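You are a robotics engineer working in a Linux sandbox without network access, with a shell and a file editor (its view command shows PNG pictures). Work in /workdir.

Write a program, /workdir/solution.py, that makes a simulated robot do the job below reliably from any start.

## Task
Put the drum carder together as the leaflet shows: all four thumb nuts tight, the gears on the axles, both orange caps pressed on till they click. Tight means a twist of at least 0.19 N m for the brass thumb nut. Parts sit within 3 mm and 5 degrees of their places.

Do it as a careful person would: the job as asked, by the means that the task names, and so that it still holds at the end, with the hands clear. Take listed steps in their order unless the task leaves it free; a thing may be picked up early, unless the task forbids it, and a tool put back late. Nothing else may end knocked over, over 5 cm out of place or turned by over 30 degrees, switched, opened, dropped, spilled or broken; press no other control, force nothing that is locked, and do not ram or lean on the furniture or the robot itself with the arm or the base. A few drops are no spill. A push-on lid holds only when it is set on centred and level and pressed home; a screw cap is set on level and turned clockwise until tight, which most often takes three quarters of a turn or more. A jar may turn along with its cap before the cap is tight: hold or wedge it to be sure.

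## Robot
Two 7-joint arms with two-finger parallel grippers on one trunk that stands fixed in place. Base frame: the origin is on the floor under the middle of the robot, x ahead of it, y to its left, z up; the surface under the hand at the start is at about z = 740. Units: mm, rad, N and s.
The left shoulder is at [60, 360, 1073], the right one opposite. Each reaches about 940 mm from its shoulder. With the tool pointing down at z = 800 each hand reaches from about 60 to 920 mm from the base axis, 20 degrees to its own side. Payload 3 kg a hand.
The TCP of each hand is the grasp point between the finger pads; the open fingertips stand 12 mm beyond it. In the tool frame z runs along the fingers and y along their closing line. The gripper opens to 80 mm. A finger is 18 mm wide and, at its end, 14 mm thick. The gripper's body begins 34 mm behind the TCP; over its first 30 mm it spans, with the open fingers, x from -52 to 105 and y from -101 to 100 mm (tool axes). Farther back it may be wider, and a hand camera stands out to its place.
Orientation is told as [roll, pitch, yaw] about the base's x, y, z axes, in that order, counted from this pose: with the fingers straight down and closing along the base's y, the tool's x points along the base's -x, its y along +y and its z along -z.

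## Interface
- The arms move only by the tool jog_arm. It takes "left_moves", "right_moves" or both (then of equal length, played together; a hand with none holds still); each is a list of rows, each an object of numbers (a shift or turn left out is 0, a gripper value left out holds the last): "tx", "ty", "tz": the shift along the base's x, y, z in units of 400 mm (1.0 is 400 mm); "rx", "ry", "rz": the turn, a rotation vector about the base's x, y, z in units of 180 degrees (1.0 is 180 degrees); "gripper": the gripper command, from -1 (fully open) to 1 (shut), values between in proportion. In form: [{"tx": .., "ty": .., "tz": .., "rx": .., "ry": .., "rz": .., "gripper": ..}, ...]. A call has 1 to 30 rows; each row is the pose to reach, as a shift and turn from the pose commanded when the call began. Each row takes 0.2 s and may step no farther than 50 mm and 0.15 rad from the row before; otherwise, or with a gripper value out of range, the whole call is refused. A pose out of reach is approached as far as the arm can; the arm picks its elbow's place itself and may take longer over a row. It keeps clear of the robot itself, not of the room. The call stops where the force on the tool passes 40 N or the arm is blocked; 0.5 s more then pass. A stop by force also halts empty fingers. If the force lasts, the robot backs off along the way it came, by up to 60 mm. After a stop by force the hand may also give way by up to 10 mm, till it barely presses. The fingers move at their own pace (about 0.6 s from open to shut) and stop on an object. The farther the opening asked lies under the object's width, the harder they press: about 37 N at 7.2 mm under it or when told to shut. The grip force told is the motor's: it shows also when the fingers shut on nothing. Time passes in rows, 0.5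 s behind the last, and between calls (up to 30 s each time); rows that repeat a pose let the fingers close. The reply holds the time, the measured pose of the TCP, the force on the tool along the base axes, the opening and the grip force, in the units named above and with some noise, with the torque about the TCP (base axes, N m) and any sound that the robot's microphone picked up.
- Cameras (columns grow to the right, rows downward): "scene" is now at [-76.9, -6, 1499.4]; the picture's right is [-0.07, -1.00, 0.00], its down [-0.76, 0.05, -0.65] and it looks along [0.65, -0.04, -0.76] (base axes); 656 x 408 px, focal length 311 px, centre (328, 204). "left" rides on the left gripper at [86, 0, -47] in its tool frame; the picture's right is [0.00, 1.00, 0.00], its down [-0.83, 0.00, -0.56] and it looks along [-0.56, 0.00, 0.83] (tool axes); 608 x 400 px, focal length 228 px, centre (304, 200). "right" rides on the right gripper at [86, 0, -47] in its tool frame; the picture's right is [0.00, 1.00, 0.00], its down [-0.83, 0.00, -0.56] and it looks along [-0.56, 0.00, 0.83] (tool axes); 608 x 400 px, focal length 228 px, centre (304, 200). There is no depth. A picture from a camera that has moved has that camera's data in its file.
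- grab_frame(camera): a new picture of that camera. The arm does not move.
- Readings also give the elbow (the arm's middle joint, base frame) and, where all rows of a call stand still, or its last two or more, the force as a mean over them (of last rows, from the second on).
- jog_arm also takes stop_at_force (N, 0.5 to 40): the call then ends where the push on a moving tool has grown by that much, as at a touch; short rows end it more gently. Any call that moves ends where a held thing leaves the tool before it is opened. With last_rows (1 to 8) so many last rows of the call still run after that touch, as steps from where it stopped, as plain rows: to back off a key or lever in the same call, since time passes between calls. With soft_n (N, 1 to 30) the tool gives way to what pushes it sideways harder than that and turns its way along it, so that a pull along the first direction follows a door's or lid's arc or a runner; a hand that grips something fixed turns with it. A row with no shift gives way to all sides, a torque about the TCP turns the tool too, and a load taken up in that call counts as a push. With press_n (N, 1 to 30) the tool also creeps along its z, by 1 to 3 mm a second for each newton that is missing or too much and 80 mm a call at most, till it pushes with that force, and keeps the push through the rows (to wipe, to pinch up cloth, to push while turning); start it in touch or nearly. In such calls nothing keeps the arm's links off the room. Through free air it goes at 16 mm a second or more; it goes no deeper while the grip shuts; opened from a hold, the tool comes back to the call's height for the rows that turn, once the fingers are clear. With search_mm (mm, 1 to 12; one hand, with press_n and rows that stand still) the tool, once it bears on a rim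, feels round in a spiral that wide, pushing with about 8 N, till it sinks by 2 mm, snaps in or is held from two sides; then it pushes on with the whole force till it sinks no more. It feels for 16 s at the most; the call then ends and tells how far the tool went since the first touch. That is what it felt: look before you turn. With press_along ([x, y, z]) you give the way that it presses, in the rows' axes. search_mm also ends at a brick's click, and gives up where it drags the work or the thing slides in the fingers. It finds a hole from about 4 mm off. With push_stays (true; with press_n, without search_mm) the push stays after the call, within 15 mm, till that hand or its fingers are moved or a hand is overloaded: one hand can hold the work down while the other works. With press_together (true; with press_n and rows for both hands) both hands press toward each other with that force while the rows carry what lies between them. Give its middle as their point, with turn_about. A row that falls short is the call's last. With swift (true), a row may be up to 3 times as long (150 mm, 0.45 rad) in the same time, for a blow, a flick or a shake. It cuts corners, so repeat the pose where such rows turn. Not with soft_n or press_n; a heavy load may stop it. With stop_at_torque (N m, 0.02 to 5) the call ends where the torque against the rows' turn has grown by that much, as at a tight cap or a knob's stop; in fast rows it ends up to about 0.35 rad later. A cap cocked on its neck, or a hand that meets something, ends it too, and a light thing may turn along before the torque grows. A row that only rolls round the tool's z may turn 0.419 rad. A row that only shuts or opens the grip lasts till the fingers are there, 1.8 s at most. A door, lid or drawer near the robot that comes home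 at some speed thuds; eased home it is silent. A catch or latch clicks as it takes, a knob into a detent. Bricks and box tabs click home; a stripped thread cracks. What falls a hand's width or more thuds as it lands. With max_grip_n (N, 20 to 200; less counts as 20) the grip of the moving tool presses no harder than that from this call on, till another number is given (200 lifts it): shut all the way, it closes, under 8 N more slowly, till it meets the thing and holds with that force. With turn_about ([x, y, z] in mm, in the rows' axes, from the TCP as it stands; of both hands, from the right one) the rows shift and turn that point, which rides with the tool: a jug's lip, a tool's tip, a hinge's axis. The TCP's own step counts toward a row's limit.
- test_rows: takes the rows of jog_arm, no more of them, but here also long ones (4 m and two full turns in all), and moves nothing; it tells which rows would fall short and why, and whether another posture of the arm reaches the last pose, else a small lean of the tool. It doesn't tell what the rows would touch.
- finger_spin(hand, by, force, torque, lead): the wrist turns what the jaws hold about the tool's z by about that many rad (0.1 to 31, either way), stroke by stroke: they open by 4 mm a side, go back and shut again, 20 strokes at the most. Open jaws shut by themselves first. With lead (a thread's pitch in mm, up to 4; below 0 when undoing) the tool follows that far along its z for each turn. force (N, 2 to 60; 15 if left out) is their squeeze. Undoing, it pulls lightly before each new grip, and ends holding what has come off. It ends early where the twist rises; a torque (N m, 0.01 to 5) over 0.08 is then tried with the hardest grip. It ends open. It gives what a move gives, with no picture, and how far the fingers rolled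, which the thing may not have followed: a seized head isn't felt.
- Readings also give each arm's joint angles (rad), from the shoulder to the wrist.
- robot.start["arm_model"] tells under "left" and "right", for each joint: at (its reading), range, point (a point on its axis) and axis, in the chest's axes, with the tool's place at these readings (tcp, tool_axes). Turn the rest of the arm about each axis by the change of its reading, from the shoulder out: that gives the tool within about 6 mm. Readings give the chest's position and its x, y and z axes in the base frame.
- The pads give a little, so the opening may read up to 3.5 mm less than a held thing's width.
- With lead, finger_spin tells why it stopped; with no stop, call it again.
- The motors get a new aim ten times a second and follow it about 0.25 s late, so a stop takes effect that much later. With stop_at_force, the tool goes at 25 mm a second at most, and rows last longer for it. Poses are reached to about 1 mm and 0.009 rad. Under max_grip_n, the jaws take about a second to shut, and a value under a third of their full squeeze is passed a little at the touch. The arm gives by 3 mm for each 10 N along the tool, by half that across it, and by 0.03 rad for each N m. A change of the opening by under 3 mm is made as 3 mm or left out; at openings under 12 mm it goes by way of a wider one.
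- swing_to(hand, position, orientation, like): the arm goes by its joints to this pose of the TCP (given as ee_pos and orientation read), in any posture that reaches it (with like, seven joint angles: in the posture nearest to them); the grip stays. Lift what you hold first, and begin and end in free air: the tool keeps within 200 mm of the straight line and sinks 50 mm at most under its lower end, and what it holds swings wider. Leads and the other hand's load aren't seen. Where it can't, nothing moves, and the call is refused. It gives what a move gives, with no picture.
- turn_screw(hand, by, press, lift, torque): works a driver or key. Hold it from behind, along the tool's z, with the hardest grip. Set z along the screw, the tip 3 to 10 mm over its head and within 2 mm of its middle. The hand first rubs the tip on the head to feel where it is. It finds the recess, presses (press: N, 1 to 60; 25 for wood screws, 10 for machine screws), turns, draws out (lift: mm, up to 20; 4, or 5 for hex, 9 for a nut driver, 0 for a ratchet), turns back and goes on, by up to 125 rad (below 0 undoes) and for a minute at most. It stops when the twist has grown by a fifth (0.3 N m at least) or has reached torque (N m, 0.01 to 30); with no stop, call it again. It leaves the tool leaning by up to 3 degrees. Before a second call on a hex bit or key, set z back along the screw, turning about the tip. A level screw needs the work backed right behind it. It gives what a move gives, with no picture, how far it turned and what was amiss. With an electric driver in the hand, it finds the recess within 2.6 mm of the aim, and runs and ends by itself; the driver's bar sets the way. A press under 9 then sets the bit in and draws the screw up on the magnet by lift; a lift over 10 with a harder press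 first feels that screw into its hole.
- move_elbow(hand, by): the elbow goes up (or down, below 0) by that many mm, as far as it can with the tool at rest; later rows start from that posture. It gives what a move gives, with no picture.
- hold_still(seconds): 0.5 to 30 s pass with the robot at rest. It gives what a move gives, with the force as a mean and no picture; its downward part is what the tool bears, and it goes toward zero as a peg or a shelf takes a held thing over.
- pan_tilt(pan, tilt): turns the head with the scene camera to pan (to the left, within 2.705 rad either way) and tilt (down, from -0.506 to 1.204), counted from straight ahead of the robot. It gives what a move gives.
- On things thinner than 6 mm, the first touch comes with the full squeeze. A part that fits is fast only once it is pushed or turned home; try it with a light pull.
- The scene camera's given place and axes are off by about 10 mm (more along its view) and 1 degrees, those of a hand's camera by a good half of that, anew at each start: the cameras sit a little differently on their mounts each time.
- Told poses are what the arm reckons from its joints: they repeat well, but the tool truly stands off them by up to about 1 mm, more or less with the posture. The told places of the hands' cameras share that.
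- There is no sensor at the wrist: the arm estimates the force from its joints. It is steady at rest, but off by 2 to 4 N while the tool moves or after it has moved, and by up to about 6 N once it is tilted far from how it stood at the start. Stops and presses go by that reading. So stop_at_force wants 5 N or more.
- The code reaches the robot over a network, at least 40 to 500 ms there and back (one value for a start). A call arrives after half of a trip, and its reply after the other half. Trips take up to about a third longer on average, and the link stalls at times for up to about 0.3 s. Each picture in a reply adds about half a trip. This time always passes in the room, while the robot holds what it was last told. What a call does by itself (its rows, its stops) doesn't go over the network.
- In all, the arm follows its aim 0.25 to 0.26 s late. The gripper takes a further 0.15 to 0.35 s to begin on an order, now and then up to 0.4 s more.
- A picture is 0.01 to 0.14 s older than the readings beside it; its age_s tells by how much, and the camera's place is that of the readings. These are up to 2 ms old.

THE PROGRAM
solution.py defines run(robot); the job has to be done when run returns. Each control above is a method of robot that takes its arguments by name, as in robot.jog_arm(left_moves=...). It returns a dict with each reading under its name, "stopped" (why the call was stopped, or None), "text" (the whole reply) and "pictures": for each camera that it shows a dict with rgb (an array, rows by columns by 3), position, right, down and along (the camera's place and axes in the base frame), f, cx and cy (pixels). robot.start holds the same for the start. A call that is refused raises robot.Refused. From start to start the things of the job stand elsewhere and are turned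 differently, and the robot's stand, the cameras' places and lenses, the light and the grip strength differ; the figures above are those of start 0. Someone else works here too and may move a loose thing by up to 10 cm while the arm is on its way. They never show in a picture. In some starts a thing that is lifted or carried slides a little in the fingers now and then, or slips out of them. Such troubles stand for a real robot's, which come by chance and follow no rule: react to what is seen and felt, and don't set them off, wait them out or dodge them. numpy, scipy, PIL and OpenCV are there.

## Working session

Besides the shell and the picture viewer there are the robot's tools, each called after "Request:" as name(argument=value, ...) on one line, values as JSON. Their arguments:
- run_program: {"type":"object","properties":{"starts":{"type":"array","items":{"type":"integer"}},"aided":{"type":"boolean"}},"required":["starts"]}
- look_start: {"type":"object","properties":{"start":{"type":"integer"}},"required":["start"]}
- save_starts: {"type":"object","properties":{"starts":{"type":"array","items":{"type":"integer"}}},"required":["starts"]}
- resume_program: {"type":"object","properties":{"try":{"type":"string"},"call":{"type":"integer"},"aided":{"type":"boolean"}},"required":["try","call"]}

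Start 0 reads:
time: 0.0
left_ee_pos: [645.3, 235.0, 997.5]
left_orientation: [0.0, 0.0, 0.0]
left_force: [0.0, 0.0, 0.0]
left_torque: [0.0, 0.0, 0.0]
left_width: 80.0
left_grasp_force: 0.0
left_joint angles: [0.126, 0.225, 0.089, 1.972, -0.024, 0.944, 0.227]
left_elbow: [208.9, 334.0, 1362.8]
right_ee_pos: [630.6, -243.8, 1032.1]
right_orientation: [0.0, 0.0, 0.002]
right_force: [0.0, 0.0, 0.0]
right_torque: [0.0, 0.0, 0.0]
right_width: 80.0
right_grasp_force: 0.1
right_joint angles: [0.12, 0.14, 0.084, 1.995, -0.014, 1.007, 0.209]
right_elbow: [183.9, -338.1, 1374.1]
chest position: [0.0, 0.1, 1073.1]
chest axes: [[1.0, 0.0004, 0.0], [-0.0004, 1.0, 0.0], [0.0, 0.0, 1.0]]
head pan, tilt: [-0.068, 0.862]
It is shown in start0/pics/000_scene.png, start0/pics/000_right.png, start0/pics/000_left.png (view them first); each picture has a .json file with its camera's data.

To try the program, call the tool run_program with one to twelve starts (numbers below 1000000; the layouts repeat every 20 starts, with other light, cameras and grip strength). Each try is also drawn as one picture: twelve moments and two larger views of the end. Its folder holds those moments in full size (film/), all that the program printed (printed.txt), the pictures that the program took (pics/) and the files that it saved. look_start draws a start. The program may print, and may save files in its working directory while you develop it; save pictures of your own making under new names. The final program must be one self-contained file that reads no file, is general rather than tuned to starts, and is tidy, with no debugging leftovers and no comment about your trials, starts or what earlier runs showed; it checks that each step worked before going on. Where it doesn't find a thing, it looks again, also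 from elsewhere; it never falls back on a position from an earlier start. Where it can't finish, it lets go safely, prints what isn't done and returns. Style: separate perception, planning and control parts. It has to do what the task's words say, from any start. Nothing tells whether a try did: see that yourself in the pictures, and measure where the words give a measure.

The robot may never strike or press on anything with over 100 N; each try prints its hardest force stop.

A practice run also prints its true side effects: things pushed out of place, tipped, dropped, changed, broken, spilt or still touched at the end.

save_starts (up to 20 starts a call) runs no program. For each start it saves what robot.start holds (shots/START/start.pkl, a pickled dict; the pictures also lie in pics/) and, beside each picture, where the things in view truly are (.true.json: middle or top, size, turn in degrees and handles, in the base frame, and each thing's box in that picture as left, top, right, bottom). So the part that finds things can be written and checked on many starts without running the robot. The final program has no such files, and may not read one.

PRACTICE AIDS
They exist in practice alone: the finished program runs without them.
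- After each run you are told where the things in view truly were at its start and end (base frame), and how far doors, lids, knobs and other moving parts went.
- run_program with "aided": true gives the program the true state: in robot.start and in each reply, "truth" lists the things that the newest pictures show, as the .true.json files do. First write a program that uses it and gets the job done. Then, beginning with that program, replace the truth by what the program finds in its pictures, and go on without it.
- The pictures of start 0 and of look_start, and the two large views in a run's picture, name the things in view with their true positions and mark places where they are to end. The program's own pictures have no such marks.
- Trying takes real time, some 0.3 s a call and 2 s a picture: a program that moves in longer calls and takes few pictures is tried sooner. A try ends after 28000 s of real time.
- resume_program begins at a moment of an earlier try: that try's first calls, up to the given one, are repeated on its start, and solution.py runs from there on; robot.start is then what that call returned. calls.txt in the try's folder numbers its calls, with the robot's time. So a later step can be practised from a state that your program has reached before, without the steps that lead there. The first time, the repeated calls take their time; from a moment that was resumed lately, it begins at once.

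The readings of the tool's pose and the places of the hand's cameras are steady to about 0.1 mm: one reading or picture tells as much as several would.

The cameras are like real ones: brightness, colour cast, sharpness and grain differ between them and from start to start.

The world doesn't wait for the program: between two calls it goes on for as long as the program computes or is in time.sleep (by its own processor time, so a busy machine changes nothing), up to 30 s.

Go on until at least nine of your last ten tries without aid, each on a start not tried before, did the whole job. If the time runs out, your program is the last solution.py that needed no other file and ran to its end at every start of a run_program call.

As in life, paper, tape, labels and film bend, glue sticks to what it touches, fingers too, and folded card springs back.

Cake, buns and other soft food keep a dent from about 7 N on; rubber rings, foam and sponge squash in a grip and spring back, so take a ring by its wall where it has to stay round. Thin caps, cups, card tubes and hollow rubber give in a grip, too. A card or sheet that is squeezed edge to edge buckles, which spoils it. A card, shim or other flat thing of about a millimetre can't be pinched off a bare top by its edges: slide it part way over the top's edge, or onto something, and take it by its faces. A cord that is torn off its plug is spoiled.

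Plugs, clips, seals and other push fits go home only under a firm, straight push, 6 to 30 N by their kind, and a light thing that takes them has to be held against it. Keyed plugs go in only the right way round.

```bash
cd /workdir; ls -laR . | head -50; nproc; free -g; python3 -V; cat start0/pics/*.json
```

```text
.:
total 16
drwxr-xr-x  4 agent agent 4096 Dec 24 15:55 .
drwxr-xr-x 22 root  root  4096 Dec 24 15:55 ..
drwxr-xr-x  2 agent agent 4096 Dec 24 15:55 pics
drwxr-xr-x  3 agent agent 4096 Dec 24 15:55 start0

./pics:
total 8
drwxr-xr-x 2 agent agent 4096 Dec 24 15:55 .
drwxr-xr-x 4 agent agent 4096 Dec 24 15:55 ..

./start0:
total 12
drwxr-xr-x 3 agent agent 4096 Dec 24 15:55 .
drwxr-xr-x 4 agent agent 4096 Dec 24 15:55 ..
drwxr-xr-x 2 agent agent 4096 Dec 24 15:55 pics

./start0/pics:
total 1060
drwxr-xr-x 2 agent agent   4096 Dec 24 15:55 .
drwxr-xr-x 3 agent agent   4096 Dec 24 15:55 ..
-rw-r--r-- 1 agent agent    192 Jan  1  1970 000_left.json
-rw-r--r-- 1 agent agent 288222 Jan  1  1970 000_left.png
-rw-r--r-- 1 agent agent    194 Jan  1  1970 000_right.json
-rw-r--r-- 1 agent agent 394686 Jan  1  1970 000_right.png
-rw-r--r-- 1 agent agent    196 Jan  1  1970 000_scene.json
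-rw-r--r-- 1 agent agent 373987 Jan  1  1970 000_scene.png
2
               total        used        free      shared  buff/cache   available
Mem:               3           0           3           0           0           3
Swap:              0           0           0
Python 3.13.15
{"position": [559.2, 234.8, 1045.3], "right": [-0.0003, 1.0, -0.0013], "down": [0.8271, 0.001, 0.562], "along": [0.562, -0.0009, -0.8271], "f": 227.5, "cx": 304.0, "cy": 200.0, "age_s": 0.041}{"position": [545.5, -243.3, 1079.5], "right": [-0.0006, 1.0, -0.0009], "down": [0.8272, 0.0011, 0.562], "along": [0.562, -0.0004, -0.8272], "f": 227.5, "cx": 304.0, "cy": 200.0, "age_s": 0.043}{"position": [-76.9, -6.0, 1499.4], "right": [-0.0682, -0.9977, 0.0], "down": [-0.7579, 0.0518, -0.6503], "along": [0.6488, -0.0444, -0.7597], "f": 310.8, "cx": 328.0, "cy": 204.0, "age_s": 0.052}
```

View /workdir/start0/pics/000_scene.png

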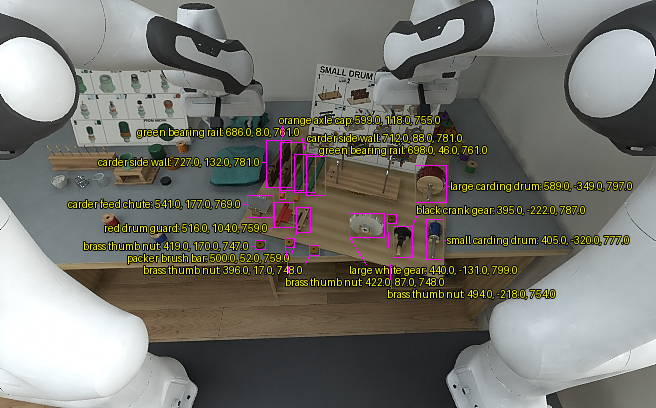

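View /workdir/start0/pics/000_right.png

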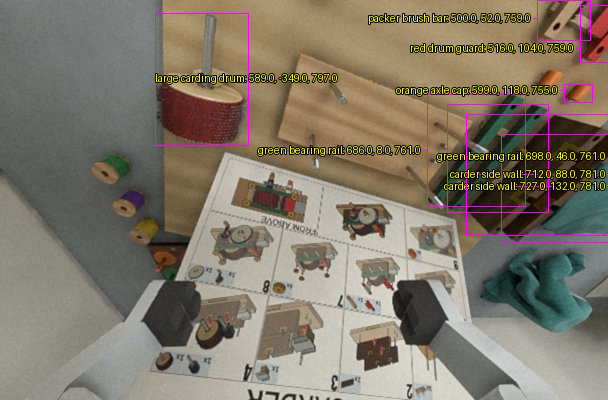

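View /workdir/start0/pics/000_left.png

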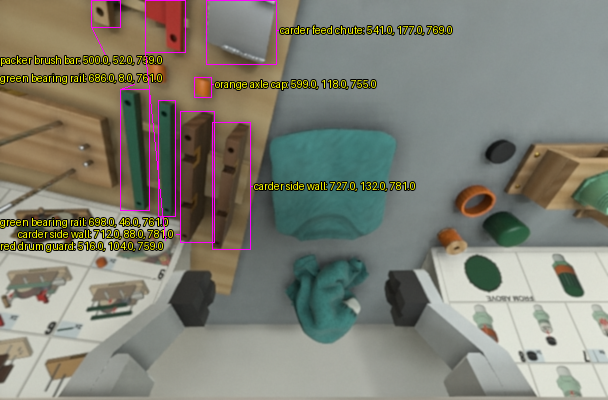

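Request:
save_starts(starts=[0,1,2,3,4,5,6,7,8,9,10,11,12,13,14,15,16,17,18,19])

```text
shots/0: start.pkl, pics/000_scene.true.json, pics/000_right.true.json, pics/000_left.true.json
shots/1: start.pkl, pics/000_scene.true.json, pics/000_right.true.json, pics/000_left.true.json
shots/2: start.pkl, pics/000_scene.true.json, pics/000_right.true.json, pics/000_left.true.json
shots/3: start.pkl, pics/000_scene.true.json, pics/000_right.true.json, pics/000_left.true.json
shots/4: start.pkl, pics/000_scene.true.json, pics/000_right.true.json, pics/000_left.true.json
shots/5: start.pkl, pics/000_scene.true.json, pics/000_right.true.json, pics/000_left.true.json
shots/6: start.pkl, pics/000_scene.true.json, pics/000_right.true.json, pics/000_left.true.json
shots/7: start.pkl, pics/000_scene.true.json, pics/000_right.true.json, pics/000_left.true.json
shots/8: start.pkl, pics/000_scene.true.json, pics/000_right.true.json, pics/000_left.true.json
shots/9: start.pkl, pics/000_scene.true.json, pics/000_right.true.json, pics/000_left.true.json
shots/10: start.pkl, pics/000_scene.true.json, pics/000_right.true.json, pics/000_left.true.json
shots/11: start.pkl, pics/000_scene.true.json, pics/000_right.true.json, pics/000_left.true.json
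shots/12: start.pkl, pics/000_scene.true.json, pics/000_right.true.json, pics/000_left.true.json
shots/13: start.pkl, pics/000_scene.true.json, pics/000_right.true.json, pics/000_left.true.json
shots/14: start.pkl, pics/000_scene.true.json, pics/000_right.true.json, pics/000_left.true.json
shots/15: start.pkl, pics/000_scene.true.json, pics/000_right.true.json, pics/000_left.true.json
shots/16: start.pkl, pics/000_scene.true.json, pics/000_right.true.json, pics/000_left.true.json
shots/17: start.pkl, pics/000_scene.true.json, pics/000_right.true.json, pics/000_left.true.json
shots/18: start.pkl, pics/000_scene.true.json, pics/000_right.true.json, pics/000_left.true.json
shots/19: start.pkl, pics/000_scene.true.json, pics/000_right.true.json, pics/000_left.true.json
```

Request:
look_start(start=1)

```text
time: 0.0
left_ee_pos: [431.0, 295.9, 1054.5]
left_orientation: [0.0, 0.0, 0.0]
left_force: [0.0, 0.0, 0.0]
left_torque: [0.0, 0.0, 0.0]
left_width: 80.0
left_grasp_force: 0.0
left_joint angles: [0.084, -0.515, 0.084, 2.625, 0.047, 1.03, 0.131]
left_elbow: [-24.0, 359.9, 1388.9]
right_ee_pos: [666.4, -182.0, 1064.4]
right_orientation: [0.0, -0.003, 0.002]
right_force: [0.0, 0.0, 0.0]
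right_torque: [0.0, 0.0, 0.0]
right_width: 80.0
right_grasp_force: 0.1
right_joint angles: [0.211, 0.258, 0.082, 1.747, -0.024, 1.134, 0.3]
right_elbow: [215.1, -319.9, 1358.1]
chest position: [-0.0, -0.1, 1072.8]
chest axes: [[1.0, 0.0, 0.0], [0.0, 1.0, 0.0], [0.0, 0.0, 1.0]]
head pan, tilt: [-0.033, 0.852]
pictures: runs/002_start1/pics/000_scene.png, runs/002_start1/pics/000_right.png, runs/002_start1/pics/000_left.png
```

```bash
cd /workdir; ls shots/0 shots/0/pics; cat shots/0/pics/000_scene.true.json; echo; python3 -c "
import pickle
d=pickle.load(open('shots/0/start.pkl','rb'))
for k,v in d.items():
    if k=='pictures':
        for c,p in v.items(): print(c,{a:(b if a!='rgb' else b.shape) for a,b in p.items()})
    else: print(k,repr(v))
"; pip list 2>/dev/null
```

```text
shots/0:
pics
start.pkl

shots/0/pics:
000_left.json
000_left.png
000_left.true.json
000_right.json
000_right.png
000_right.true.json
000_scene.json
000_scene.png
000_scene.true.json
{"time_s": 0.0, "things": [{"name": "carder side wall", "centre": [727.0, 132.0, 781.0], "size": [176.0, 14.0, 62.0], "yaw": -18.0, "tilt": 0, "foot_top_z": [750.0, 811.0], "box": [266, 140, 291, 187]}, {"name": "green bearing rail", "centre": [698.0, 46.0, 761.0], "size": [176.0, 14.0, 14.0], "yaw": -18.0, "tilt": 0, "foot_top_z": [754.0, 768.0], "box": [294, 154, 315, 192]}, {"name": "carder side wall", "centre": [712.0, 88.0, 781.0], "size": [176.0, 14.0, 62.0], "yaw": -18.0, "tilt": 0, "foot_top_z": [750.0, 811.0], "box": [280, 142, 303, 190]}, {"name": "green bearing rail", "centre": [686.0, 8.0, 761.0], "size": [176.0, 14.0, 14.0], "yaw": -18.0, "tilt": 0, "foot_top_z": [754.0, 768.0], "box": [306, 156, 325, 195]}, {"name": "carder feed chute", "centre": [541.0, 177.0, 769.0], "size": [58.0, 50.0, 44.0], "yaw":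 -108.0, "tilt": 0, "foot_top_z": [747.0, 791.0], "box": [247, 195, 273, 217]}, {"name": "large carding drum", "centre": [589.0, -349.0, 797.0], "size": [93.0, 93.0, 133.0], "yaw": -108.0, "tilt": 90, "foot_top_z": [746.0, 848.0], "box": [415, 165, 446, 202]}, {"name": "small carding drum", "centre": [405.0, -320.0, 777.0], "size": [41.0, 41.0, 133.0], "yaw": -108.0, "tilt": 90, "foot_top_z": [754.0, 800.0], "box": [426, 219, 443, 259]}, {"name": "packer brush bar", "centre": [500.0, 52.0, 759.0], "size": [21.0, 88.0, 10.0], "yaw": -108.0, "tilt": 0, "foot_top_z": [754.0, 764.0], "box": [296, 207, 310, 232]}, {"name": "red drum guard", "centre": [516.0, 104.0, 759.0], "size": [35.0, 88.0, 10.0], "yaw": -108.0, "tilt": 0, "foot_top_z": [754.0, 764.0], "box": [274, 202, 293, 227]}, {"name": "large white gear", "centre": [440.0, -131.0, 799.0], "size": [90.0, 90.0, 36.0], "yaw": -108.0, "tilt": 90, "foot_top_z": [752.0, 846.0], "box": [349, 213, 384, 237]}, {"name": "black crank gear", "centre": [395.0, -222.0, 787.0], "size": [44.0, 68.0, 66.0], "yaw": -108.0, "tilt": 90, "foot_top_z": [752.0, 822.0], "box": [393, 226, 412, 257]}, {"name": "brass thumb nut", "centre": [396.0, 17.0, 748.0], "size": [26.0, 26.0, 14.0], "yaw": -128.0, "tilt": 11, "foot_top_z": [738.0, 758.0], "box": [309, 245, 319, 255]}, {"name": "brass thumb nut", "centre": [422.0, 87.0, 748.0], "size": [26.0, 26.0, 14.0], "yaw": -174.0, "tilt": 13, "foot_top_z": [738.0, 759.0], "box": [285, 238, 294, 247]}, {"name": "brass thumb nut", "centre": [419.0, 170.0, 747.0], "size": [26.0, 26.0, 14.0], "yaw": 180.0, "tilt": 0, "foot_top_z": [740.0, 754.0], "box": [255, 240, 265, 249]}, {"name": "brass thumb nut", "centre": [494.0, -218.0, 754.0], "size": [26.0, 26.0, 14.0], "yaw": -161.0, "tilt": 0, "foot_top_z":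 [747.0, 761.0], "box": [387, 214, 396, 223]}, {"name": "orange axle cap", "centre": [599.0, 118.0, 755.0], "size": [18.0, 18.0, 17.0], "yaw": -108.0, "tilt": 90, "foot_top_z": [744.0, 767.0], "box": [279, 192, 285, 199]}]}
stopped None
text 'time: 0.0\nleft_ee_pos: [645.3, 235.0, 997.5]\nleft_orientation: [0.0, 0.0, 0.0]\nleft_force: [0.0, 0.0, 0.0]\nleft_torque: [0.0, 0.0, 0.0]\nleft_width: 80.0\nleft_grasp_force: 0.0\nleft_joint angles: [0.126, 0.225, 0.089, 1.972, -0.024, 0.944, 0.227]\nleft_elbow: [208.9, 334.0, 1362.8]\nright_ee_pos: [630.6, -243.8, 1032.1]\nright_orientation: [0.0, 0.0, 0.002]\nright_force: [0.0, 0.0, 0.0]\nright_torque: [0.0, 0.0, 0.0]\nright_width: 80.0\nright_grasp_force: 0.1\nright_joint angles: [0.12, 0.14, 0.084, 1.995, -0.014, 1.007, 0.209]\nright_elbow: [183.9, -338.1, 1374.1]\nchest position: [0.0, 0.1, 1073.1]\nchest axes: [[1.0, 0.0004, 0.0], [-0.0004, 1.0, 0.0], [0.0, 0.0, 1.0]]\nhead pan, tilt: [-0.068, 0.862]'
time 0.0
left_ee_pos [645.3, 235.0, 997.5]
left_orientation [0.0, 0.0, 0.0]
left_force [0.0, 0.0, 0.0]
left_torque [0.0, 0.0, 0.0]
left_width 80.0
left_grasp_force 0.0
left_joint angles [0.126, 0.225, 0.089, 1.972, -0.024, 0.944, 0.227]
left_elbow [208.9, 334.0, 1362.8]
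right_ee_pos [630.6, -243.8, 1032.1]
right_orientation [0.0, 0.0, 0.002]
right_force [0.0, 0.0, 0.0]
right_torque [0.0, 0.0, 0.0]
right_width 80.0
right_grasp_force 0.1
right_joint angles [0.12, 0.14, 0.084, 1.995, -0.014, 1.007, 0.209]
right_elbow [183.9, -338.1, 1374.1]
chest position [0.0, 0.1, 1073.1]
chest axes [[1.0, 0.0004, 0.0], [-0.0004, 1.0, 0.0], [0.0, 0.0, 1.0]]
head pan, tilt [-0.068, 0.862]
scene {'position': array([ -76.9,   -6. , 1499.4]), 'right': array([-0.0682, -0.9977,  0.    ]), 'down': array([-0.7579,  0.0518, -0.6503]), 'along': array([ 0.6488, -0.0444, -0.7597]), 'f': 310.8, 'cx': 328.0, 'cy': 204.0, 'age_s': 0.052, 'rgb': (408, 656, 3)}
right {'position': array([ 545.5, -243.3, 1079.5]), 'right': array([-6.e-04,  1.e+00, -9.e-04]), 'down': array([0.8272, 0.0011, 0.562 ]), 'along': array([ 5.620e-01, -4.000e-04, -8.272e-01]), 'f': 227.5, 'cx': 304.0, 'cy': 200.0, 'age_s': 0.043, 'rgb': (400, 608, 3)}
left {'position': array([ 559.2,  234.8, 1045.3]), 'right': array([-3.0e-04,  1.0e+00, -1.3e-03]), 'down': array([0.8271, 0.001 , 0.562 ]), 'along': array([ 0.562 , -0.0009, -0.8271]), 'f': 227.5, 'cx': 304.0, 'cy': 200.0, 'age_s': 0.041, 'rgb': (400, 608, 3)}
arm_model {'left': {'at': [0.12514, 0.22585, 0.08988, 1.9717, -0.02461, 0.9451, 0.22742], 'range': [[-2.86234, 2.86234], [-1.72788, 1.72788], [-2.86234, 2.86234], [0.10472, 3.03687], [-2.86234, 2.86234], [-0.57596, 3.12414], [-3.64774, 2.07694]], 'point': [[60.0, 360.0, 0.0], [60.0, 360.0, 0.0], [130.2, 351.2, 308.0], [208.7, 333.8, 289.6], [559.5, 254.8, 131.5], [559.5, 254.8, 131.5], [645.2, 234.9, 24.6]], 'axis': [[0.0, 0.0, -1.0], [0.1249, 0.9922, 0.0], [-0.2222, 0.028, -0.9746], [0.2112, 0.9772, -0.0201], [-0.7897, 0.1827, 0.5856], [0.2253, 0.9743, -0.0001], [0.0, 0.0001, 1.0]], 'slides': [False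, False, False, False, False, False, False], 'tcp': [645.2, 234.9, -75.4], 'tool_axes': [[-1.0, -0.0001, 0.0], [-0.0001, 1.0, -0.0001], [0.0, -0.0001, -1.0]]}, 'right': {'at': [0.11973, 0.1398, 0.08378, 1.99491, -0.01379, 1.00758, 0.20961], 'range': [[-2.86234, 2.86234], [-1.72788, 1.72788], [-2.86234, 2.86234], [0.10472, 3.03687], [-2.86234, 2.86234], [-0.57596, 3.12414], [-3.64774, 2.07694]], 'point': [[60.0, -360.0, 0.0], [60.0, -360.0, 0.0], [103.7, -354.7, 312.9], [183.7, -338.2, 301.5], [544.5, -262.3, 166.2], [544.5, -262.3, 166.2], [630.6, -244.0, 59.1]], 'axis': [[0.0, 0.0, 1.0], [-0.1195, 0.9928, 0.0], [0.1383, 0.0166, 0.9903], [-0.2014, 0.9794, 0.0117], [0.8269, 0.1764, -0.534], [-0.2086, 0.978, 0.0], [-0.0001, 0.0, -1.0]], 'slides': [False, False, False, False, False, False, False], 'tcp': [630.6, -244.0, -40.9], 'tool_axes': [[-1.0, -0.0005, 0.0001], [-0.0005, 1.0, 0.0], [-0.0001, 0.0, -1.0]]}}
```

View /workdir/runs/002_start1/pics/000_scene.png

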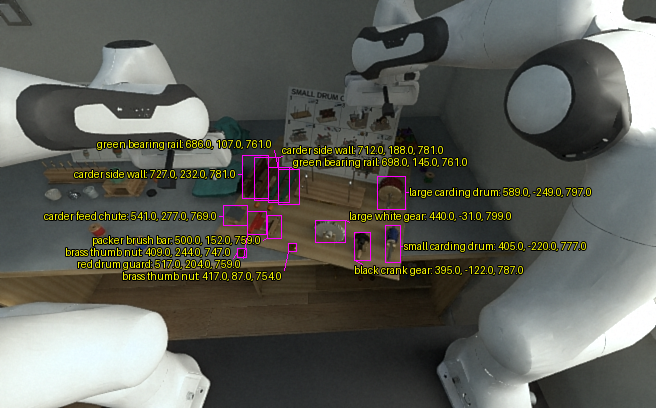

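```bash
cd /workdir; python3 -c "
import json,pickle
for s in range(20):
    d=pickle.load(open(f'shots/{s}/start.pkl','rb'))
    print('==',s,d['left_ee_pos'],d['right_ee_pos'],d['head pan, tilt'],d['chest position'],[round(d['pictures'][c]['f']) for c in ('scene','left','right')])
    seen={}
    for c in ('scene','left','right'):
        for t in json.load(open(f'shots/{s}/pics/000_{c}.true.json'))['things']:
            seen[(t['name'],tuple(t['centre']))]=t
    for k in sorted(seen):
        t=seen[k]; print('   ',t['name'],t['centre'],t['size'],t['yaw'],t['tilt'],{a:b for a,b in t.items() if a not in ('name','centre','size','yaw','tilt','foot_top_z','box')} or '')
" > truths.txt; head -130 truths.txt; grep == truths.txt
```

```text
== 0 [645.3, 235.0, 997.5] [630.6, -243.8, 1032.1] [-0.068, 0.862] [0.0, 0.1, 1073.1] [311, 228, 228]
    black crank gear [395.0, -222.0, 787.0] [44.0, 68.0, 66.0] -108.0 90 
    brass thumb nut [396.0, 17.0, 748.0] [26.0, 26.0, 14.0] -128.0 11 
    brass thumb nut [419.0, 170.0, 747.0] [26.0, 26.0, 14.0] 180.0 0 
    brass thumb nut [422.0, 87.0, 748.0] [26.0, 26.0, 14.0] -174.0 13 
    brass thumb nut [494.0, -218.0, 754.0] [26.0, 26.0, 14.0] -161.0 0 
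    carder feed chute [541.0, 177.0, 769.0] [58.0, 50.0, 44.0] -108.0 0 
    carder side wall [712.0, 88.0, 781.0] [176.0, 14.0, 62.0] -18.0 0 
    carder side wall [727.0, 132.0, 781.0] [176.0, 14.0, 62.0] -18.0 0 
    green bearing rail [686.0, 8.0, 761.0] [176.0, 14.0, 14.0] -18.0 0 
    green bearing rail [698.0, 46.0, 761.0] [176.0, 14.0, 14.0] -18.0 0 
    large carding drum [589.0, -349.0, 797.0] [93.0, 93.0, 133.0] -108.0 90 
    large white gear [440.0, -131.0, 799.0] [90.0, 90.0, 36.0] -108.0 90 
    orange axle cap [599.0, 118.0, 755.0] [18.0, 18.0, 17.0] -108.0 90 
    packer brush bar [500.0, 52.0, 759.0] [21.0, 88.0, 10.0] -108.0 0 
    red drum guard [516.0, 104.0, 759.0] [35.0, 88.0, 10.0] -108.0 0 
    small carding drum [405.0, -320.0, 777.0] [41.0, 41.0, 133.0] -108.0 90 
== 1 [431.0, 295.9, 1054.5] [666.4, -182.0, 1064.4] [-0.033, 0.852] [-0.0, -0.1, 1072.8] [282, 228, 228]
    black crank gear [395.0, -122.0, 787.0] [44.0, 68.0, 66.0] -108.0 90 
    brass thumb nut [409.0, 244.0, 747.0] [26.0, 26.0, 14.0] 87.0 0 
    brass thumb nut [417.0, 87.0, 754.0] [26.0, 26.0, 14.0] 40.0 0 
    brass thumb nut [495.0, -44.0, 754.0] [26.0, 26.0, 14.0] 19.0 0 
    brass thumb nut [500.0, 3.0, 754.0] [26.0, 26.0, 14.0] -57.0 0 
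    carder feed chute [541.0, 277.0, 769.0] [58.0, 50.0, 44.0] -108.0 0 
    carder side wall [712.0, 188.0, 781.0] [176.0, 14.0, 62.0] -18.0 0 
    carder side wall [727.0, 232.0, 781.0] [176.0, 14.0, 62.0] -18.0 0 
    green bearing rail [686.0, 107.0, 761.0] [176.0, 14.0, 14.0] -18.0 0 
    green bearing rail [698.0, 145.0, 761.0] [176.0, 14.0, 14.0] -18.0 0 
    large carding drum [589.0, -249.0, 797.0] [93.0, 93.0, 133.0] -108.0 90 
    large white gear [440.0, -31.0, 799.0] [90.0, 90.0, 36.0] -108.0 90 
    orange axle cap [599.0, 218.0, 755.0] [18.0, 18.0, 17.0] -108.0 90 
    packer brush bar [500.0, 152.0, 759.0] [21.0, 88.0, 10.0] -108.0 0 
    red drum guard [517.0, 204.0, 759.0] [35.0, 88.0, 10.0] -108.0 0 
    small carding drum [405.0, -220.0, 777.0] [41.0, 41.0, 133.0] -108.0 90 
== 2 [516.1, 182.2, 1069.8] [498.6, -169.1, 991.2] [-0.187, 0.915] [0.1, -0.0, 1072.9] [320, 228, 228]
    black crank gear [345.0, -172.0, 787.0] [44.0, 68.0, 66.0] -108.0 90 
    brass thumb nut [354.0, 82.0, 748.0] [26.0, 26.0, 14.0] 178.0 13 
    brass thumb nut [384.0, 11.0, 754.0] [26.0, 26.0, 14.0] -108.0 0 
    brass thumb nut [443.0, 1.0, 754.0] [26.0, 26.0, 14.0] -120.0 0 
    brass thumb nut [469.0, 234.0, 754.0] [26.0, 26.0, 14.0] -139.0 0 
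    carder feed chute [368.0, 192.0, 762.0] [58.0, 50.0, 44.0] 59.0 0 
    carder side wall [662.0, 138.0, 781.0] [176.0, 14.0, 62.0] -18.0 0 
    carder side wall [677.0, 182.0, 781.0] [176.0, 14.0, 62.0] -18.0 0 
    green bearing rail [636.0, 58.0, 761.0] [176.0, 14.0, 14.0] -18.0 0 
    green bearing rail [648.0, 96.0, 761.0] [176.0, 14.0, 14.0] -18.0 0 
    large carding drum [539.0, -299.0, 797.0] [93.0, 93.0, 133.0] -108.0 90 
    large white gear [390.0, -81.0, 799.0] [90.0, 90.0, 36.0] -108.0 90 
    orange axle cap [549.0, 168.0, 755.0] [18.0, 18.0, 17.0] -108.0 90 
    packer brush bar [450.0, 102.0, 759.0] [21.0, 88.0, 10.0] -108.0 0 
    red drum guard [466.0, 154.0, 759.0] [35.0, 88.0, 10.0] -108.0 0 
    small carding drum [355.0, -270.0, 777.0] [41.0, 41.0, 133.0] -108.0 90 
== 3 [484.5, 379.7, 1016.6] [568.5, -39.2, 1039.0] [0.115, 0.869] [-0.1, 0.0, 1073.2] [281, 228, 228]
    black crank gear [395.0, -22.0, 787.0] [44.0, 68.0, 66.0] -108.0 90 
    brass thumb nut [441.0, 310.0, 754.0] [26.0, 26.0, 14.0] -179.0 0 
    brass thumb nut [445.0, 192.0, 754.0] [26.0, 26.0, 14.0] -70.0 0 
    brass thumb nut [470.0, -19.0, 754.0] [26.0, 26.0, 14.0] 81.0 0 
    brass thumb nut [487.0, 143.0, 754.0] [26.0, 26.0, 14.0] -108.0 0 
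    carder feed chute [541.0, 377.0, 769.0] [58.0, 50.0, 44.0] -108.0 0 
    carder side wall [712.0, 288.0, 781.0] [176.0, 14.0, 62.0] -18.0 0 
    carder side wall [727.0, 332.0, 781.0] [176.0, 14.0, 62.0] -18.0 0 
    green bearing rail [686.0, 208.0, 761.0] [176.0, 14.0, 14.0] -18.0 0 
    green bearing rail [698.0, 246.0, 761.0] [176.0, 14.0, 14.0] -18.0 0 
    large carding drum [589.0, -149.0, 797.0] [93.0, 93.0, 133.0] -108.0 90 
    large white gear [440.0, 69.0, 799.0] [90.0, 90.0, 36.0] -108.0 90 
    orange axle cap [599.0, 318.0, 755.0] [18.0, 18.0, 17.0] -108.0 90 
    packer brush bar [500.0, 252.0, 759.0] [21.0, 88.0, 10.0] -108.0 0 
    red drum guard [516.0, 304.0, 759.0] [35.0, 88.0, 10.0] -108.0 0 
    small carding drum [405.0, -120.0, 777.0] [41.0, 41.0, 133.0] -108.0 90 
== 4 [521.7, 297.6, 1075.8] [544.7, -140.5, 1045.0] [-0.003, 0.908] [-0.1, 0.1, 1072.9] [328, 228, 228]
    black crank gear [345.0, -72.0, 787.0] [44.0, 68.0, 66.0] -108.0 90 
    brass thumb nut [353.0, 172.0, 752.0] [26.0, 26.0, 14.0] -47.0 50 
    brass thumb nut [369.0, 218.0, 751.0] [26.0, 26.0, 14.0] 39.0 44 
    brass thumb nut [433.0, -26.0, 754.0] [26.0, 26.0, 14.0] -86.0 0 
    brass thumb nut [507.0, 319.0, 754.0] [26.0, 26.0, 14.0] -126.0 0 
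    carder feed chute [382.0, 332.0, 765.0] [58.0, 50.0, 44.0] 106.0 9 
    carder side wall [662.0, 238.0, 781.0] [176.0, 14.0, 62.0] -18.0 0 
    carder side wall [677.0, 282.0, 781.0] [176.0, 14.0, 62.0] -18.0 0 
    green bearing rail [636.0, 157.0, 761.0] [176.0, 14.0, 14.0] -18.0 0 
    green bearing rail [648.0, 195.0, 761.0] [176.0, 14.0, 14.0] -18.0 0 
    large carding drum [539.0, -199.0, 797.0] [93.0, 93.0, 133.0] -108.0 90 
    large white gear [390.0, 19.0, 799.0] [90.0, 90.0, 36.0] -108.0 90 
    orange axle cap [549.0, 268.0, 755.0] [18.0, 18.0, 17.0] -108.0 90 
    packer brush bar [450.0, 202.0, 759.0] [21.0, 88.0, 10.0] -108.0 0 
    red drum guard [467.0, 254.0, 759.0] [35.0, 88.0, 10.0] -108.0 0 
    small carding drum [355.0, -170.0, 777.0] [41.0, 41.0, 133.0] -108.0 90 
== 5 [651.5, 195.8, 1012.9] [612.0, -259.1, 1085.3] [-0.005, 0.895] [-0.0, 0.1, 1072.8] [250, 228, 228]
    black crank gear [345.0, -172.0, 787.0] [44.0, 68.0, 66.0] -108.0 90 
    brass thumb nut [355.0, 17.0, 754.0] [26.0, 26.0, 14.0] 173.0 0 
    brass thumb nut [439.0, -175.0, 754.0] [26.0, 26.0, 14.0] 176.0 0 
    brass thumb nut [458.0, -18.0, 754.0] [26.0, 26.0, 14.0] 109.0 0 
    brass thumb nut [506.0, 222.0, 754.0] [26.0, 26.0, 14.0] 70.0 0 
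    carder feed chute [377.0, 176.0, 767.0] [58.0, 50.0, 44.0] -89.0 10 
    carder side wall [662.0, 138.0, 781.0] [176.0, 14.0, 62.0] -18.0 0 
    carder side wall [677.0, 182.0, 781.0] [176.0, 14.0, 62.0] -18.0 0 
    green bearing rail [636.0, 58.0, 761.0] [176.0, 14.0, 14.0] -18.0 0 
    green bearing rail [648.0, 96.0, 761.0] [176.0, 14.0, 14.0] -18.0 0 
    large carding drum [539.0, -299.0, 797.0] [93.0, 93.0, 133.0] -108.0 90 
    large white gear [390.0, -81.0, 799.0] [90.0, 90.0, 36.0] -108.0 90 
    orange axle cap [549.0, 168.0, 755.0] [18.0, 18.0, 17.0] -108.0 90 
    packer brush bar [450.0, 102.0, 759.0] [21.0, 88.0, 10.0] -108.0 0 
    red drum guard [466.0, 154.0, 759.0] [35.0, 88.0, 10.0] -108.0 0 
    small carding drum [355.0, -270.0, 777.0] [41.0, 41.0, 133.0] -108.0 90 
== 6 [514.7, 214.5, 1086.0] [481.3, -211.4, 1002.2] [0.012, 0.859] [-0.0, 0.0, 1073.0] [256, 228, 228]
    black crank gear [445.0, -122.0, 787.0] [44.0, 68.0, 66.0] -108.0 90 
    brass thumb nut [463.0, 259.0, 747.0] [26.0, 26.0, 14.0] -94.0 0 
    brass thumb nut [471.0, 199.0, 747.0] [26.0, 26.0, 14.0] -161.0 0 
    brass thumb nut [531.0, -100.0, 754.0] [26.0, 26.0, 14.0] -106.0 0 
    brass thumb nut [553.0, -29.0, 754.0] [26.0, 26.0, 14.0] -58.0 0 
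    carder feed chute [591.0, 277.0, 769.0] [58.0, 50.0, 44.0] -108.0 0 
    carder side wall [762.0, 188.0, 781.0] [176.0, 14.0, 62.0] -18.0 0 
    carder side wall [777.0, 232.0, 781.0] [176.0, 14.0, 62.0] -18.0 0 
    green bearing rail [736.0, 108.0, 761.0] [176.0, 14.0, 14.0] -18.0 0 
    green bearing rail [748.0, 146.0, 761.0] [176.0, 14.0, 14.0] -18.0 0 
    large carding drum [639.0, -249.0, 797.0] [93.0, 93.0, 133.0] -108.0 90 
    large white gear [490.0, -31.0, 799.0] [90.0, 90.0, 36.0] -108.0 90 
    orange axle cap [649.0, 218.0, 755.0] [18.0, 18.0, 17.0] -108.0 90 
    packer brush bar [550.0, 152.0, 759.0] [21.0, 88.0, 10.0] -108.0 0 
    red drum guard [566.0, 204.0, 759.0] [35.0, 88.0, 10.0] -108.0 0 
    small carding drum [455.0, -220.0, 777.0] [41.0, 41.0, 133.0] -108.0 90 
== 7 [508.1, 196.4, 1013.4] [615.1, -261.3, 1012.8] [-0.014, 0.876] [-0.0, -0.1, 1073.1] [258, 228, 228]
    black crank gear [395.0, -172.0, 787.0] [44.0, 68.0, 66.0] -108.0 90 
    brass thumb nut [405.0, 86.0, 748.0] [26.0, 26.0, 14.0] 96.0 12 
    brass thumb nut [408.0, 193.0, 747.0] [26.0, 26.0, 14.0] -141.0 0 
    brass thumb nut [461.0, 18.0, 754.0] [26.0, 26.0, 14.0] -72.0 0 
    brass thumb nut [495.0, -198.0, 754.0] [26.0, 26.0, 14.0] -157.0 0 
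    carder feed chute [541.0, 227.0, 769.0] [58.0, 50.0, 44.0] -108.0 0 
    carder side wall [712.0, 138.0, 781.0] [176.0, 14.0, 62.0] -18.0 0 
    carder side wall [727.0, 182.0, 781.0] [176.0, 14.0, 62.0] -18.0 0 
    green bearing rail [686.0, 58.0, 761.0] [176.0, 14.0, 14.0] -18.0 0 
    green bearing rail [698.0, 96.0, 761.0] [176.0, 14.0, 14.0] -18.0 0 
== 0 [645.3, 235.0, 997.5] [630.6, -243.8, 1032.1] [-0.068, 0.862] [0.0, 0.1, 1073.1] [311, 228, 228]
== 1 [431.0, 295.9, 1054.5] [666.4, -182.0, 1064.4] [-0.033, 0.852] [-0.0, -0.1, 1072.8] [282, 228, 228]
== 2 [516.1, 182.2, 1069.8] [498.6, -169.1, 991.2] [-0.187, 0.915] [0.1, -0.0, 1072.9] [320, 228, 228]
== 3 [484.5, 379.7, 1016.6] [568.5, -39.2, 1039.0] [0.115, 0.869] [-0.1, 0.0, 1073.2] [281, 228, 228]
== 4 [521.7, 297.6, 1075.8] [544.7, -140.5, 1045.0] [-0.003, 0.908] [-0.1, 0.1, 1072.9] [328, 228, 228]
== 5 [651.5, 195.8, 1012.9] [612.0, -259.1, 1085.3] [-0.005, 0.895] [-0.0, 0.1, 1072.8] [250, 228, 228]
== 6 [514.7, 214.5, 1086.0] [481.3, -211.4, 1002.2] [0.012, 0.859] [-0.0, 0.0, 1073.0] [256, 228, 228]
== 7 [508.1, 196.4, 1013.4] [615.1, -261.3, 1012.8] [-0.014, 0.876] [-0.0, -0.1, 1073.1] [258, 228, 228]
== 8 [580.4, 141.0, 1076.0] [479.9, -327.7, 1003.1] [-0.166, 0.902] [-0.0, 0.1, 1073.0] [252, 228, 228]
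== 9 [650.8, 219.4, 1029.7] [525.9, -263.7, 1070.2] [-0.08, 0.862] [0.1, 0.1, 1072.9] [272, 228, 228]
== 10 [549.8, 304.2, 1069.2] [619.3, -145.1, 1014.7] [-0.045, 0.899] [-0.1, 0.1, 1073.0] [312, 228, 228]
== 11 [452.6, 278.4, 1077.1] [552.9, -148.6, 1009.2] [-0.026, 0.866] [0.0, 0.2, 1072.9] [321, 228, 228]
== 12 [541.5, 254.3, 1059.1] [648.9, -187.7, 1050.9] [0.033, 0.909] [-0.2, -0.1, 1072.8] [326, 228, 228]
== 13 [575.0, 298.1, 1059.9] [613.7, -268.0, 1005.0] [-0.066, 0.867] [0.1, 0.1, 1073.1] [282, 228, 228]
== 14 [519.5, 180.5, 999.0] [552.0, -241.4, 1070.2] [-0.168, 0.864] [-0.1, 0.1, 1073.1] [278, 228, 228]
== 15 [532.1, 285.9, 1036.8] [519.9, -160.6, 1069.5] [-0.106, 0.925] [-0.0, -0.1, 1072.9] [260, 228, 228]
== 16 [506.2, 249.5, 1096.5] [576.8, -319.4, 1029.2] [-0.042, 0.899] [0.1, -0.0, 1073.0] [328, 228, 228]
== 17 [594.5, 236.3, 990.8] [629.7, -243.7, 1053.0] [-0.058, 0.838] [0.1, 0.0, 1073.1] [322, 228, 228]
== 18 [589.7, 184.4, 1031.8] [587.7, -262.0, 1084.8] [-0.23, 0.857] [-0.1, 0.0, 1073.1] [306, 228, 228]
== 19 [532.6, 341.6, 1002.6] [408.0, -42.5, 1090.4] [0.117, 0.901] [0.2, -0.1, 1072.9] [330, 228, 228]
```

```bash
cd /workdir; python3 -c "
from PIL import Image
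im=Image.new('RGB',(400*4,260*5))
for s in range(20):
    a=Image.open(f'shots/{s}/pics/000_scene.png').crop((130,40,530,300))
    im.paste(a,((s%4)*400,(s//4)*260))
im.save('pics/all.png')
"
```

```text
(no output)
```

View /workdir/pics/all.png

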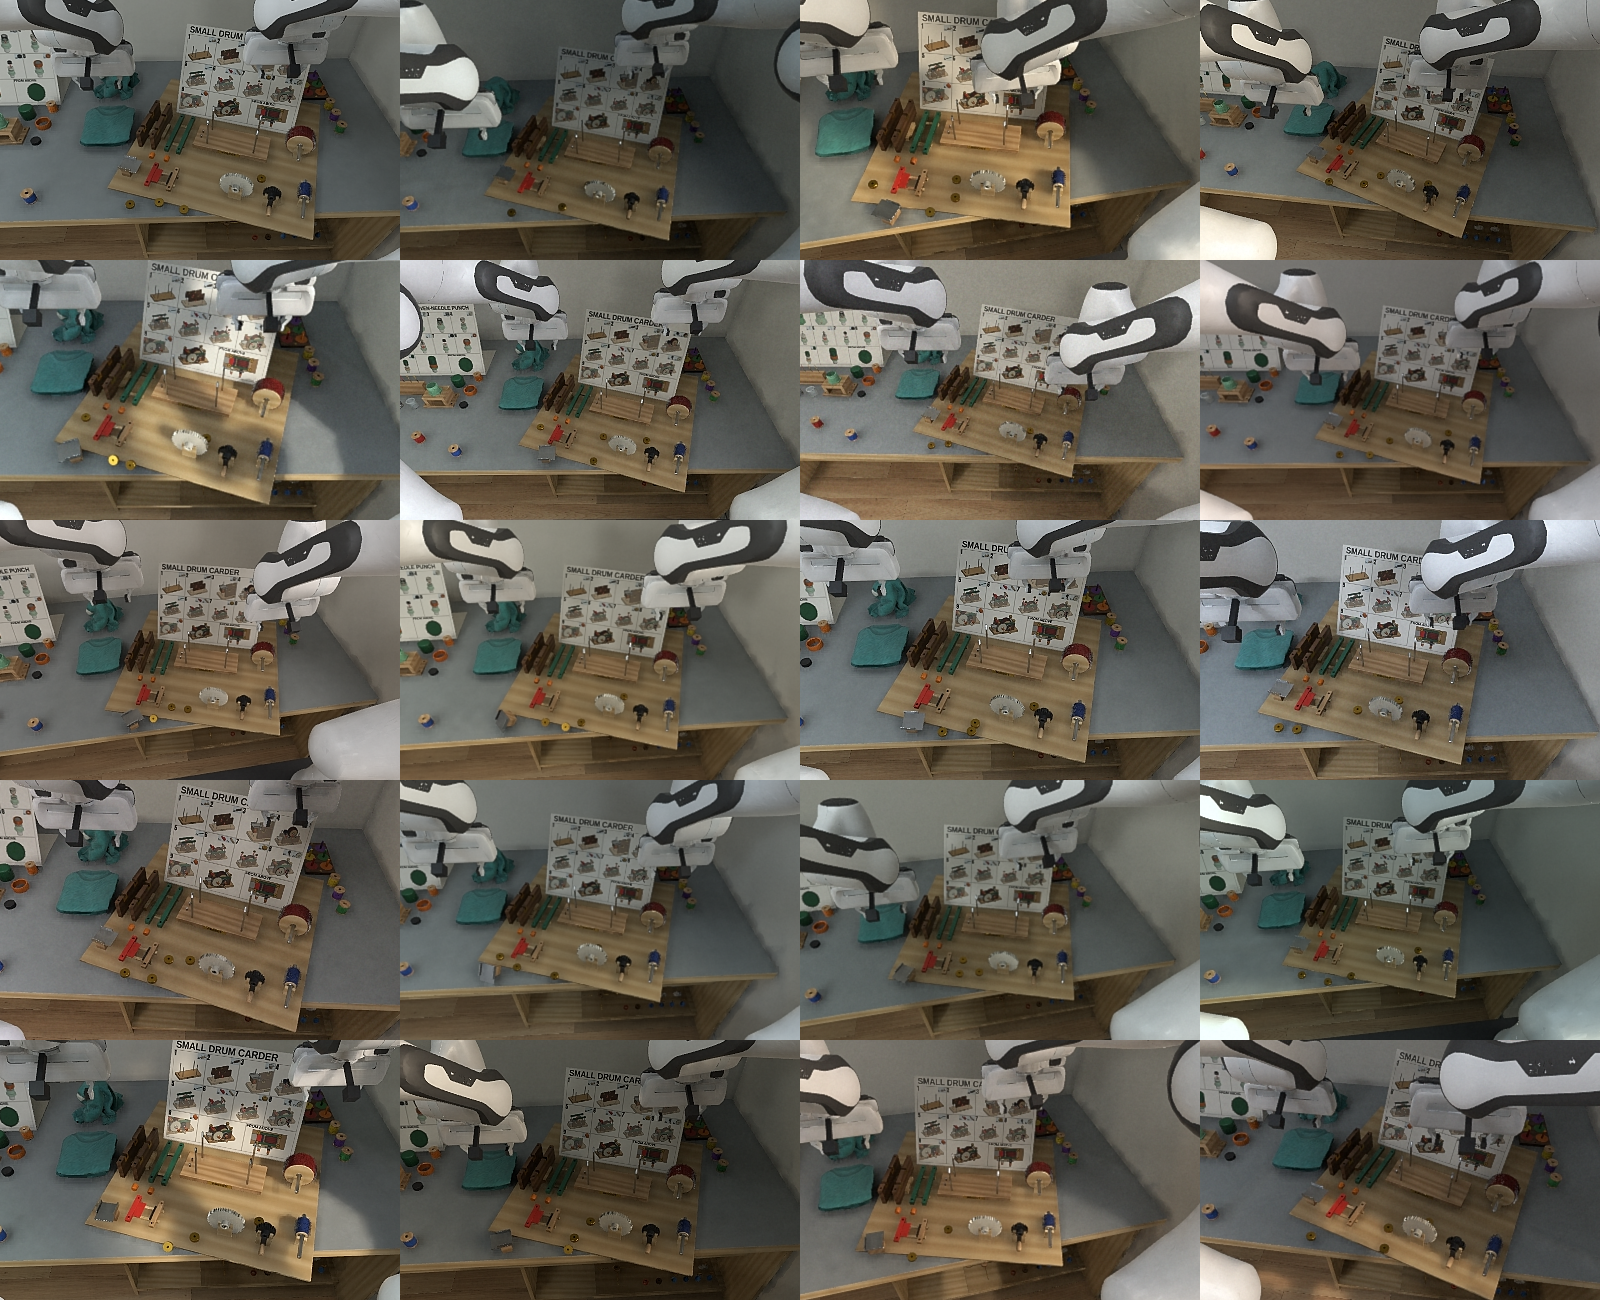

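```bash
cd /workdir; grep -E "==|chute|nut|large carding|cap" truths.txt | cut -c1-110 | sed 's/\[26.0, 26.0, 14.0\]//; s/\[58.0, 50.0, 44.0\]//' | awk '/==/{print $1,$2;next}{print}' | sed -n '57,200p'; grep -v == truths.txt | awk '{print $1,$2,$3}' | sed 's/\[.*//' | sort | uniq -c
```

```text
== 7
    brass thumb nut [405.0, 86.0, 748.0]  96.0 12 
    brass thumb nut [408.0, 193.0, 747.0]  -141.0 0 
    brass thumb nut [461.0, 18.0, 754.0]  -72.0 0 
    brass thumb nut [495.0, -198.0, 754.0]  -157.0 0 
    carder feed chute [541.0, 227.0, 769.0]  -108.0 0 
    large carding drum [589.0, -299.0, 797.0] [93.0, 93.0, 133.0] -108.0 90 
    orange axle cap [599.0, 168.0, 755.0] [18.0, 18.0, 17.0] -108.0 90 
== 8
    brass thumb nut [369.0, 75.0, 750.0]  107.0 37 
    brass thumb nut [383.0, -42.0, 754.0]  153.0 0 
    brass thumb nut [401.0, 12.0, 754.0]  -108.0 0 
    brass thumb nut [428.0, -157.0, 754.0]  -88.0 0 
    carder feed chute [369.0, 141.0, 762.0]  -64.0 0 
    large carding drum [539.0, -349.0, 797.0] [93.0, 93.0, 133.0] -108.0 90 
    orange axle cap [549.0, 118.0, 755.0] [18.0, 18.0, 17.0] -108.0 90 
== 9
    brass thumb nut [399.0, 61.0, 751.0]  -1.0 41 
    brass thumb nut [407.0, 12.0, 754.0]  163.0 0 
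    brass thumb nut [422.0, 127.0, 751.0]  104.0 44 
    brass thumb nut [501.0, -140.0, 754.0]  -176.0 0 
    carder feed chute [433.0, 257.0, 757.0]  128.0 52 
    large carding drum [589.0, -299.0, 797.0] [93.0, 93.0, 133.0] -108.0 90 
    orange axle cap [599.0, 168.0, 755.0] [18.0, 18.0, 17.0] -108.0 90 
== 10
    brass thumb nut [344.0, 67.0, 754.0]  -167.0 0 
    brass thumb nut [350.0, 147.0, 747.0]  -99.0 0 
    brass thumb nut [369.0, 57.0, 754.0]  1.0 0 
    brass thumb nut [418.0, -112.0, 754.0]  -13.0 0 
    carder feed chute [373.0, 223.0, 766.0]  -96.0 10 
    large carding drum [539.0, -249.0, 797.0] [93.0, 93.0, 133.0] -108.0 90 
    orange axle cap [549.0, 218.0, 755.0] [18.0, 18.0, 17.0] -108.0 90 
== 11
    brass thumb nut [415.0, 268.0, 747.0]  -122.0 0 
    brass thumb nut [424.0, 320.0, 747.0]  15.0 0 
    brass thumb nut [471.0, 100.0, 754.0]  -73.0 0 
    brass thumb nut [502.0, -21.0, 754.0]  -37.0 0 
    carder feed chute [541.0, 327.0, 769.0]  -108.0 0 
    large carding drum [589.0, -199.0, 797.0] [93.0, 93.0, 133.0] -108.0 90 
    orange axle cap [599.0, 268.0, 755.0] [18.0, 18.0, 17.0] -108.0 90 
== 12
    brass thumb nut [374.0, 135.0, 754.0]  74.0 0 
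    brass thumb nut [389.0, 209.0, 754.0]  164.0 0 
    brass thumb nut [437.0, 38.0, 754.0]  -64.0 0 
    brass thumb nut [437.0, 97.0, 754.0]  177.0 0 
    carder feed chute [491.0, 277.0, 769.0]  -108.0 0 
    large carding drum [539.0, -249.0, 797.0] [93.0, 93.0, 133.0] -108.0 90 
    orange axle cap [549.0, 218.0, 755.0] [18.0, 18.0, 17.0] -108.0 90 
== 13
    brass thumb nut [449.0, 88.0, 754.0]  -166.0 0 
    brass thumb nut [489.0, 209.0, 754.0]  156.0 0 
    brass thumb nut [536.0, 270.0, 754.0]  -95.0 0 
    brass thumb nut [556.0, -55.0, 754.0]  -34.0 0 
    carder feed chute [472.0, 290.0, 757.0]  159.0 52 
    large carding drum [639.0, -249.0, 797.0] [93.0, 93.0, 133.0] -108.0 90 
    orange axle cap [649.0, 218.0, 755.0] [18.0, 18.0, 17.0] -108.0 90 
== 14
    brass thumb nut [444.0, -52.0, 754.0]  -1.0 0 
    brass thumb nut [451.0, 12.0, 754.0]  -108.0 0 
    brass thumb nut [488.0, -115.0, 754.0]  121.0 0 
    brass thumb nut [504.0, -5.0, 754.0]  -108.0 0 
    carder feed chute [468.0, 185.0, 769.0]  144.0 0 
    large carding drum [589.0, -349.0, 797.0] [93.0, 93.0, 133.0] -108.0 90 
    orange axle cap [599.0, 118.0, 755.0] [18.0, 18.0, 17.0] -108.0 90 
== 15
    brass thumb nut [345.0, 181.0, 747.0]  2.0 0 
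    brass thumb nut [354.0, 103.0, 754.0]  172.0 0 
    brass thumb nut [381.0, 270.0, 747.0]  113.0 0 
    brass thumb nut [434.0, -134.0, 754.0]  137.0 0 
    carder feed chute [491.0, 277.0, 769.0]  -108.0 0 
    large carding drum [539.0, -249.0, 797.0] [93.0, 93.0, 133.0] -108.0 90 
    orange axle cap [549.0, 218.0, 755.0] [18.0, 18.0, 17.0] -108.0 90 
== 16
    brass thumb nut [351.0, 66.0, 750.0]  99.0 38 
    brass thumb nut [372.0, -1.0, 754.0]  -164.0 0 
    brass thumb nut [415.0, -174.0, 754.0]  -51.0 0 
    brass thumb nut [438.0, -93.0, 754.0]  -121.0 0 
    carder feed chute [445.0, 229.0, 769.0]  169.0 0 
    large carding drum [539.0, -299.0, 797.0] [93.0, 93.0, 133.0] -108.0 90 
    orange axle cap [549.0, 168.0, 755.0] [18.0, 18.0, 17.0] -108.0 90 
== 17
    brass thumb nut [446.0, 53.0, 750.0]  60.0 38 
    brass thumb nut [480.0, 37.0, 754.0]  -157.0 0 
    brass thumb nut [500.0, -186.0, 754.0]  66.0 0 
    brass thumb nut [538.0, -12.0, 754.0]  29.0 0 
    carder feed chute [473.0, 241.0, 762.0]  102.0 0 
    large carding drum [639.0, -299.0, 797.0] [93.0, 93.0, 133.0] -108.0 90 
    orange axle cap [649.0, 168.0, 755.0] [18.0, 18.0, 17.0] -108.0 90 
== 18
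    brass thumb nut [420.0, 86.0, 748.0]  -71.0 11 
    brass thumb nut [483.0, -158.0, 754.0]  120.0 0 
    brass thumb nut [488.0, -27.0, 754.0]  -16.0 0 
    brass thumb nut [493.0, -106.0, 754.0]  -113.0 0 
    carder feed chute [480.0, 182.0, 769.0]  -2.0 0 
    large carding drum [589.0, -349.0, 797.0] [93.0, 93.0, 133.0] -108.0 90 
    orange axle cap [599.0, 118.0, 755.0] [18.0, 18.0, 17.0] -108.0 90 
== 19
    brass thumb nut [348.0, 104.0, 754.0]  -174.0 0 
    brass thumb nut [364.0, 309.0, 747.0]  174.0 0 
    brass thumb nut [414.0, 103.0, 754.0]  20.0 0 
    brass thumb nut [448.0, -6.0, 754.0]  -167.0 0 
    carder feed chute [491.0, 327.0, 769.0]  -108.0 0 
    large carding drum [539.0, -199.0, 797.0] [93.0, 93.0, 133.0] -108.0 90 
    orange axle cap [549.0, 268.0, 755.0] [18.0, 18.0, 17.0] -108.0 90 
     20 black crank gear
     80 brass thumb nut
     20 carder feed chute
     40 carder side wall
     40 green bearing rail
     20 large carding drum
     20 large white gear
     20 orange axle cap
     20 packer brush bar
     20 red drum guard
     20 small carding drum
```

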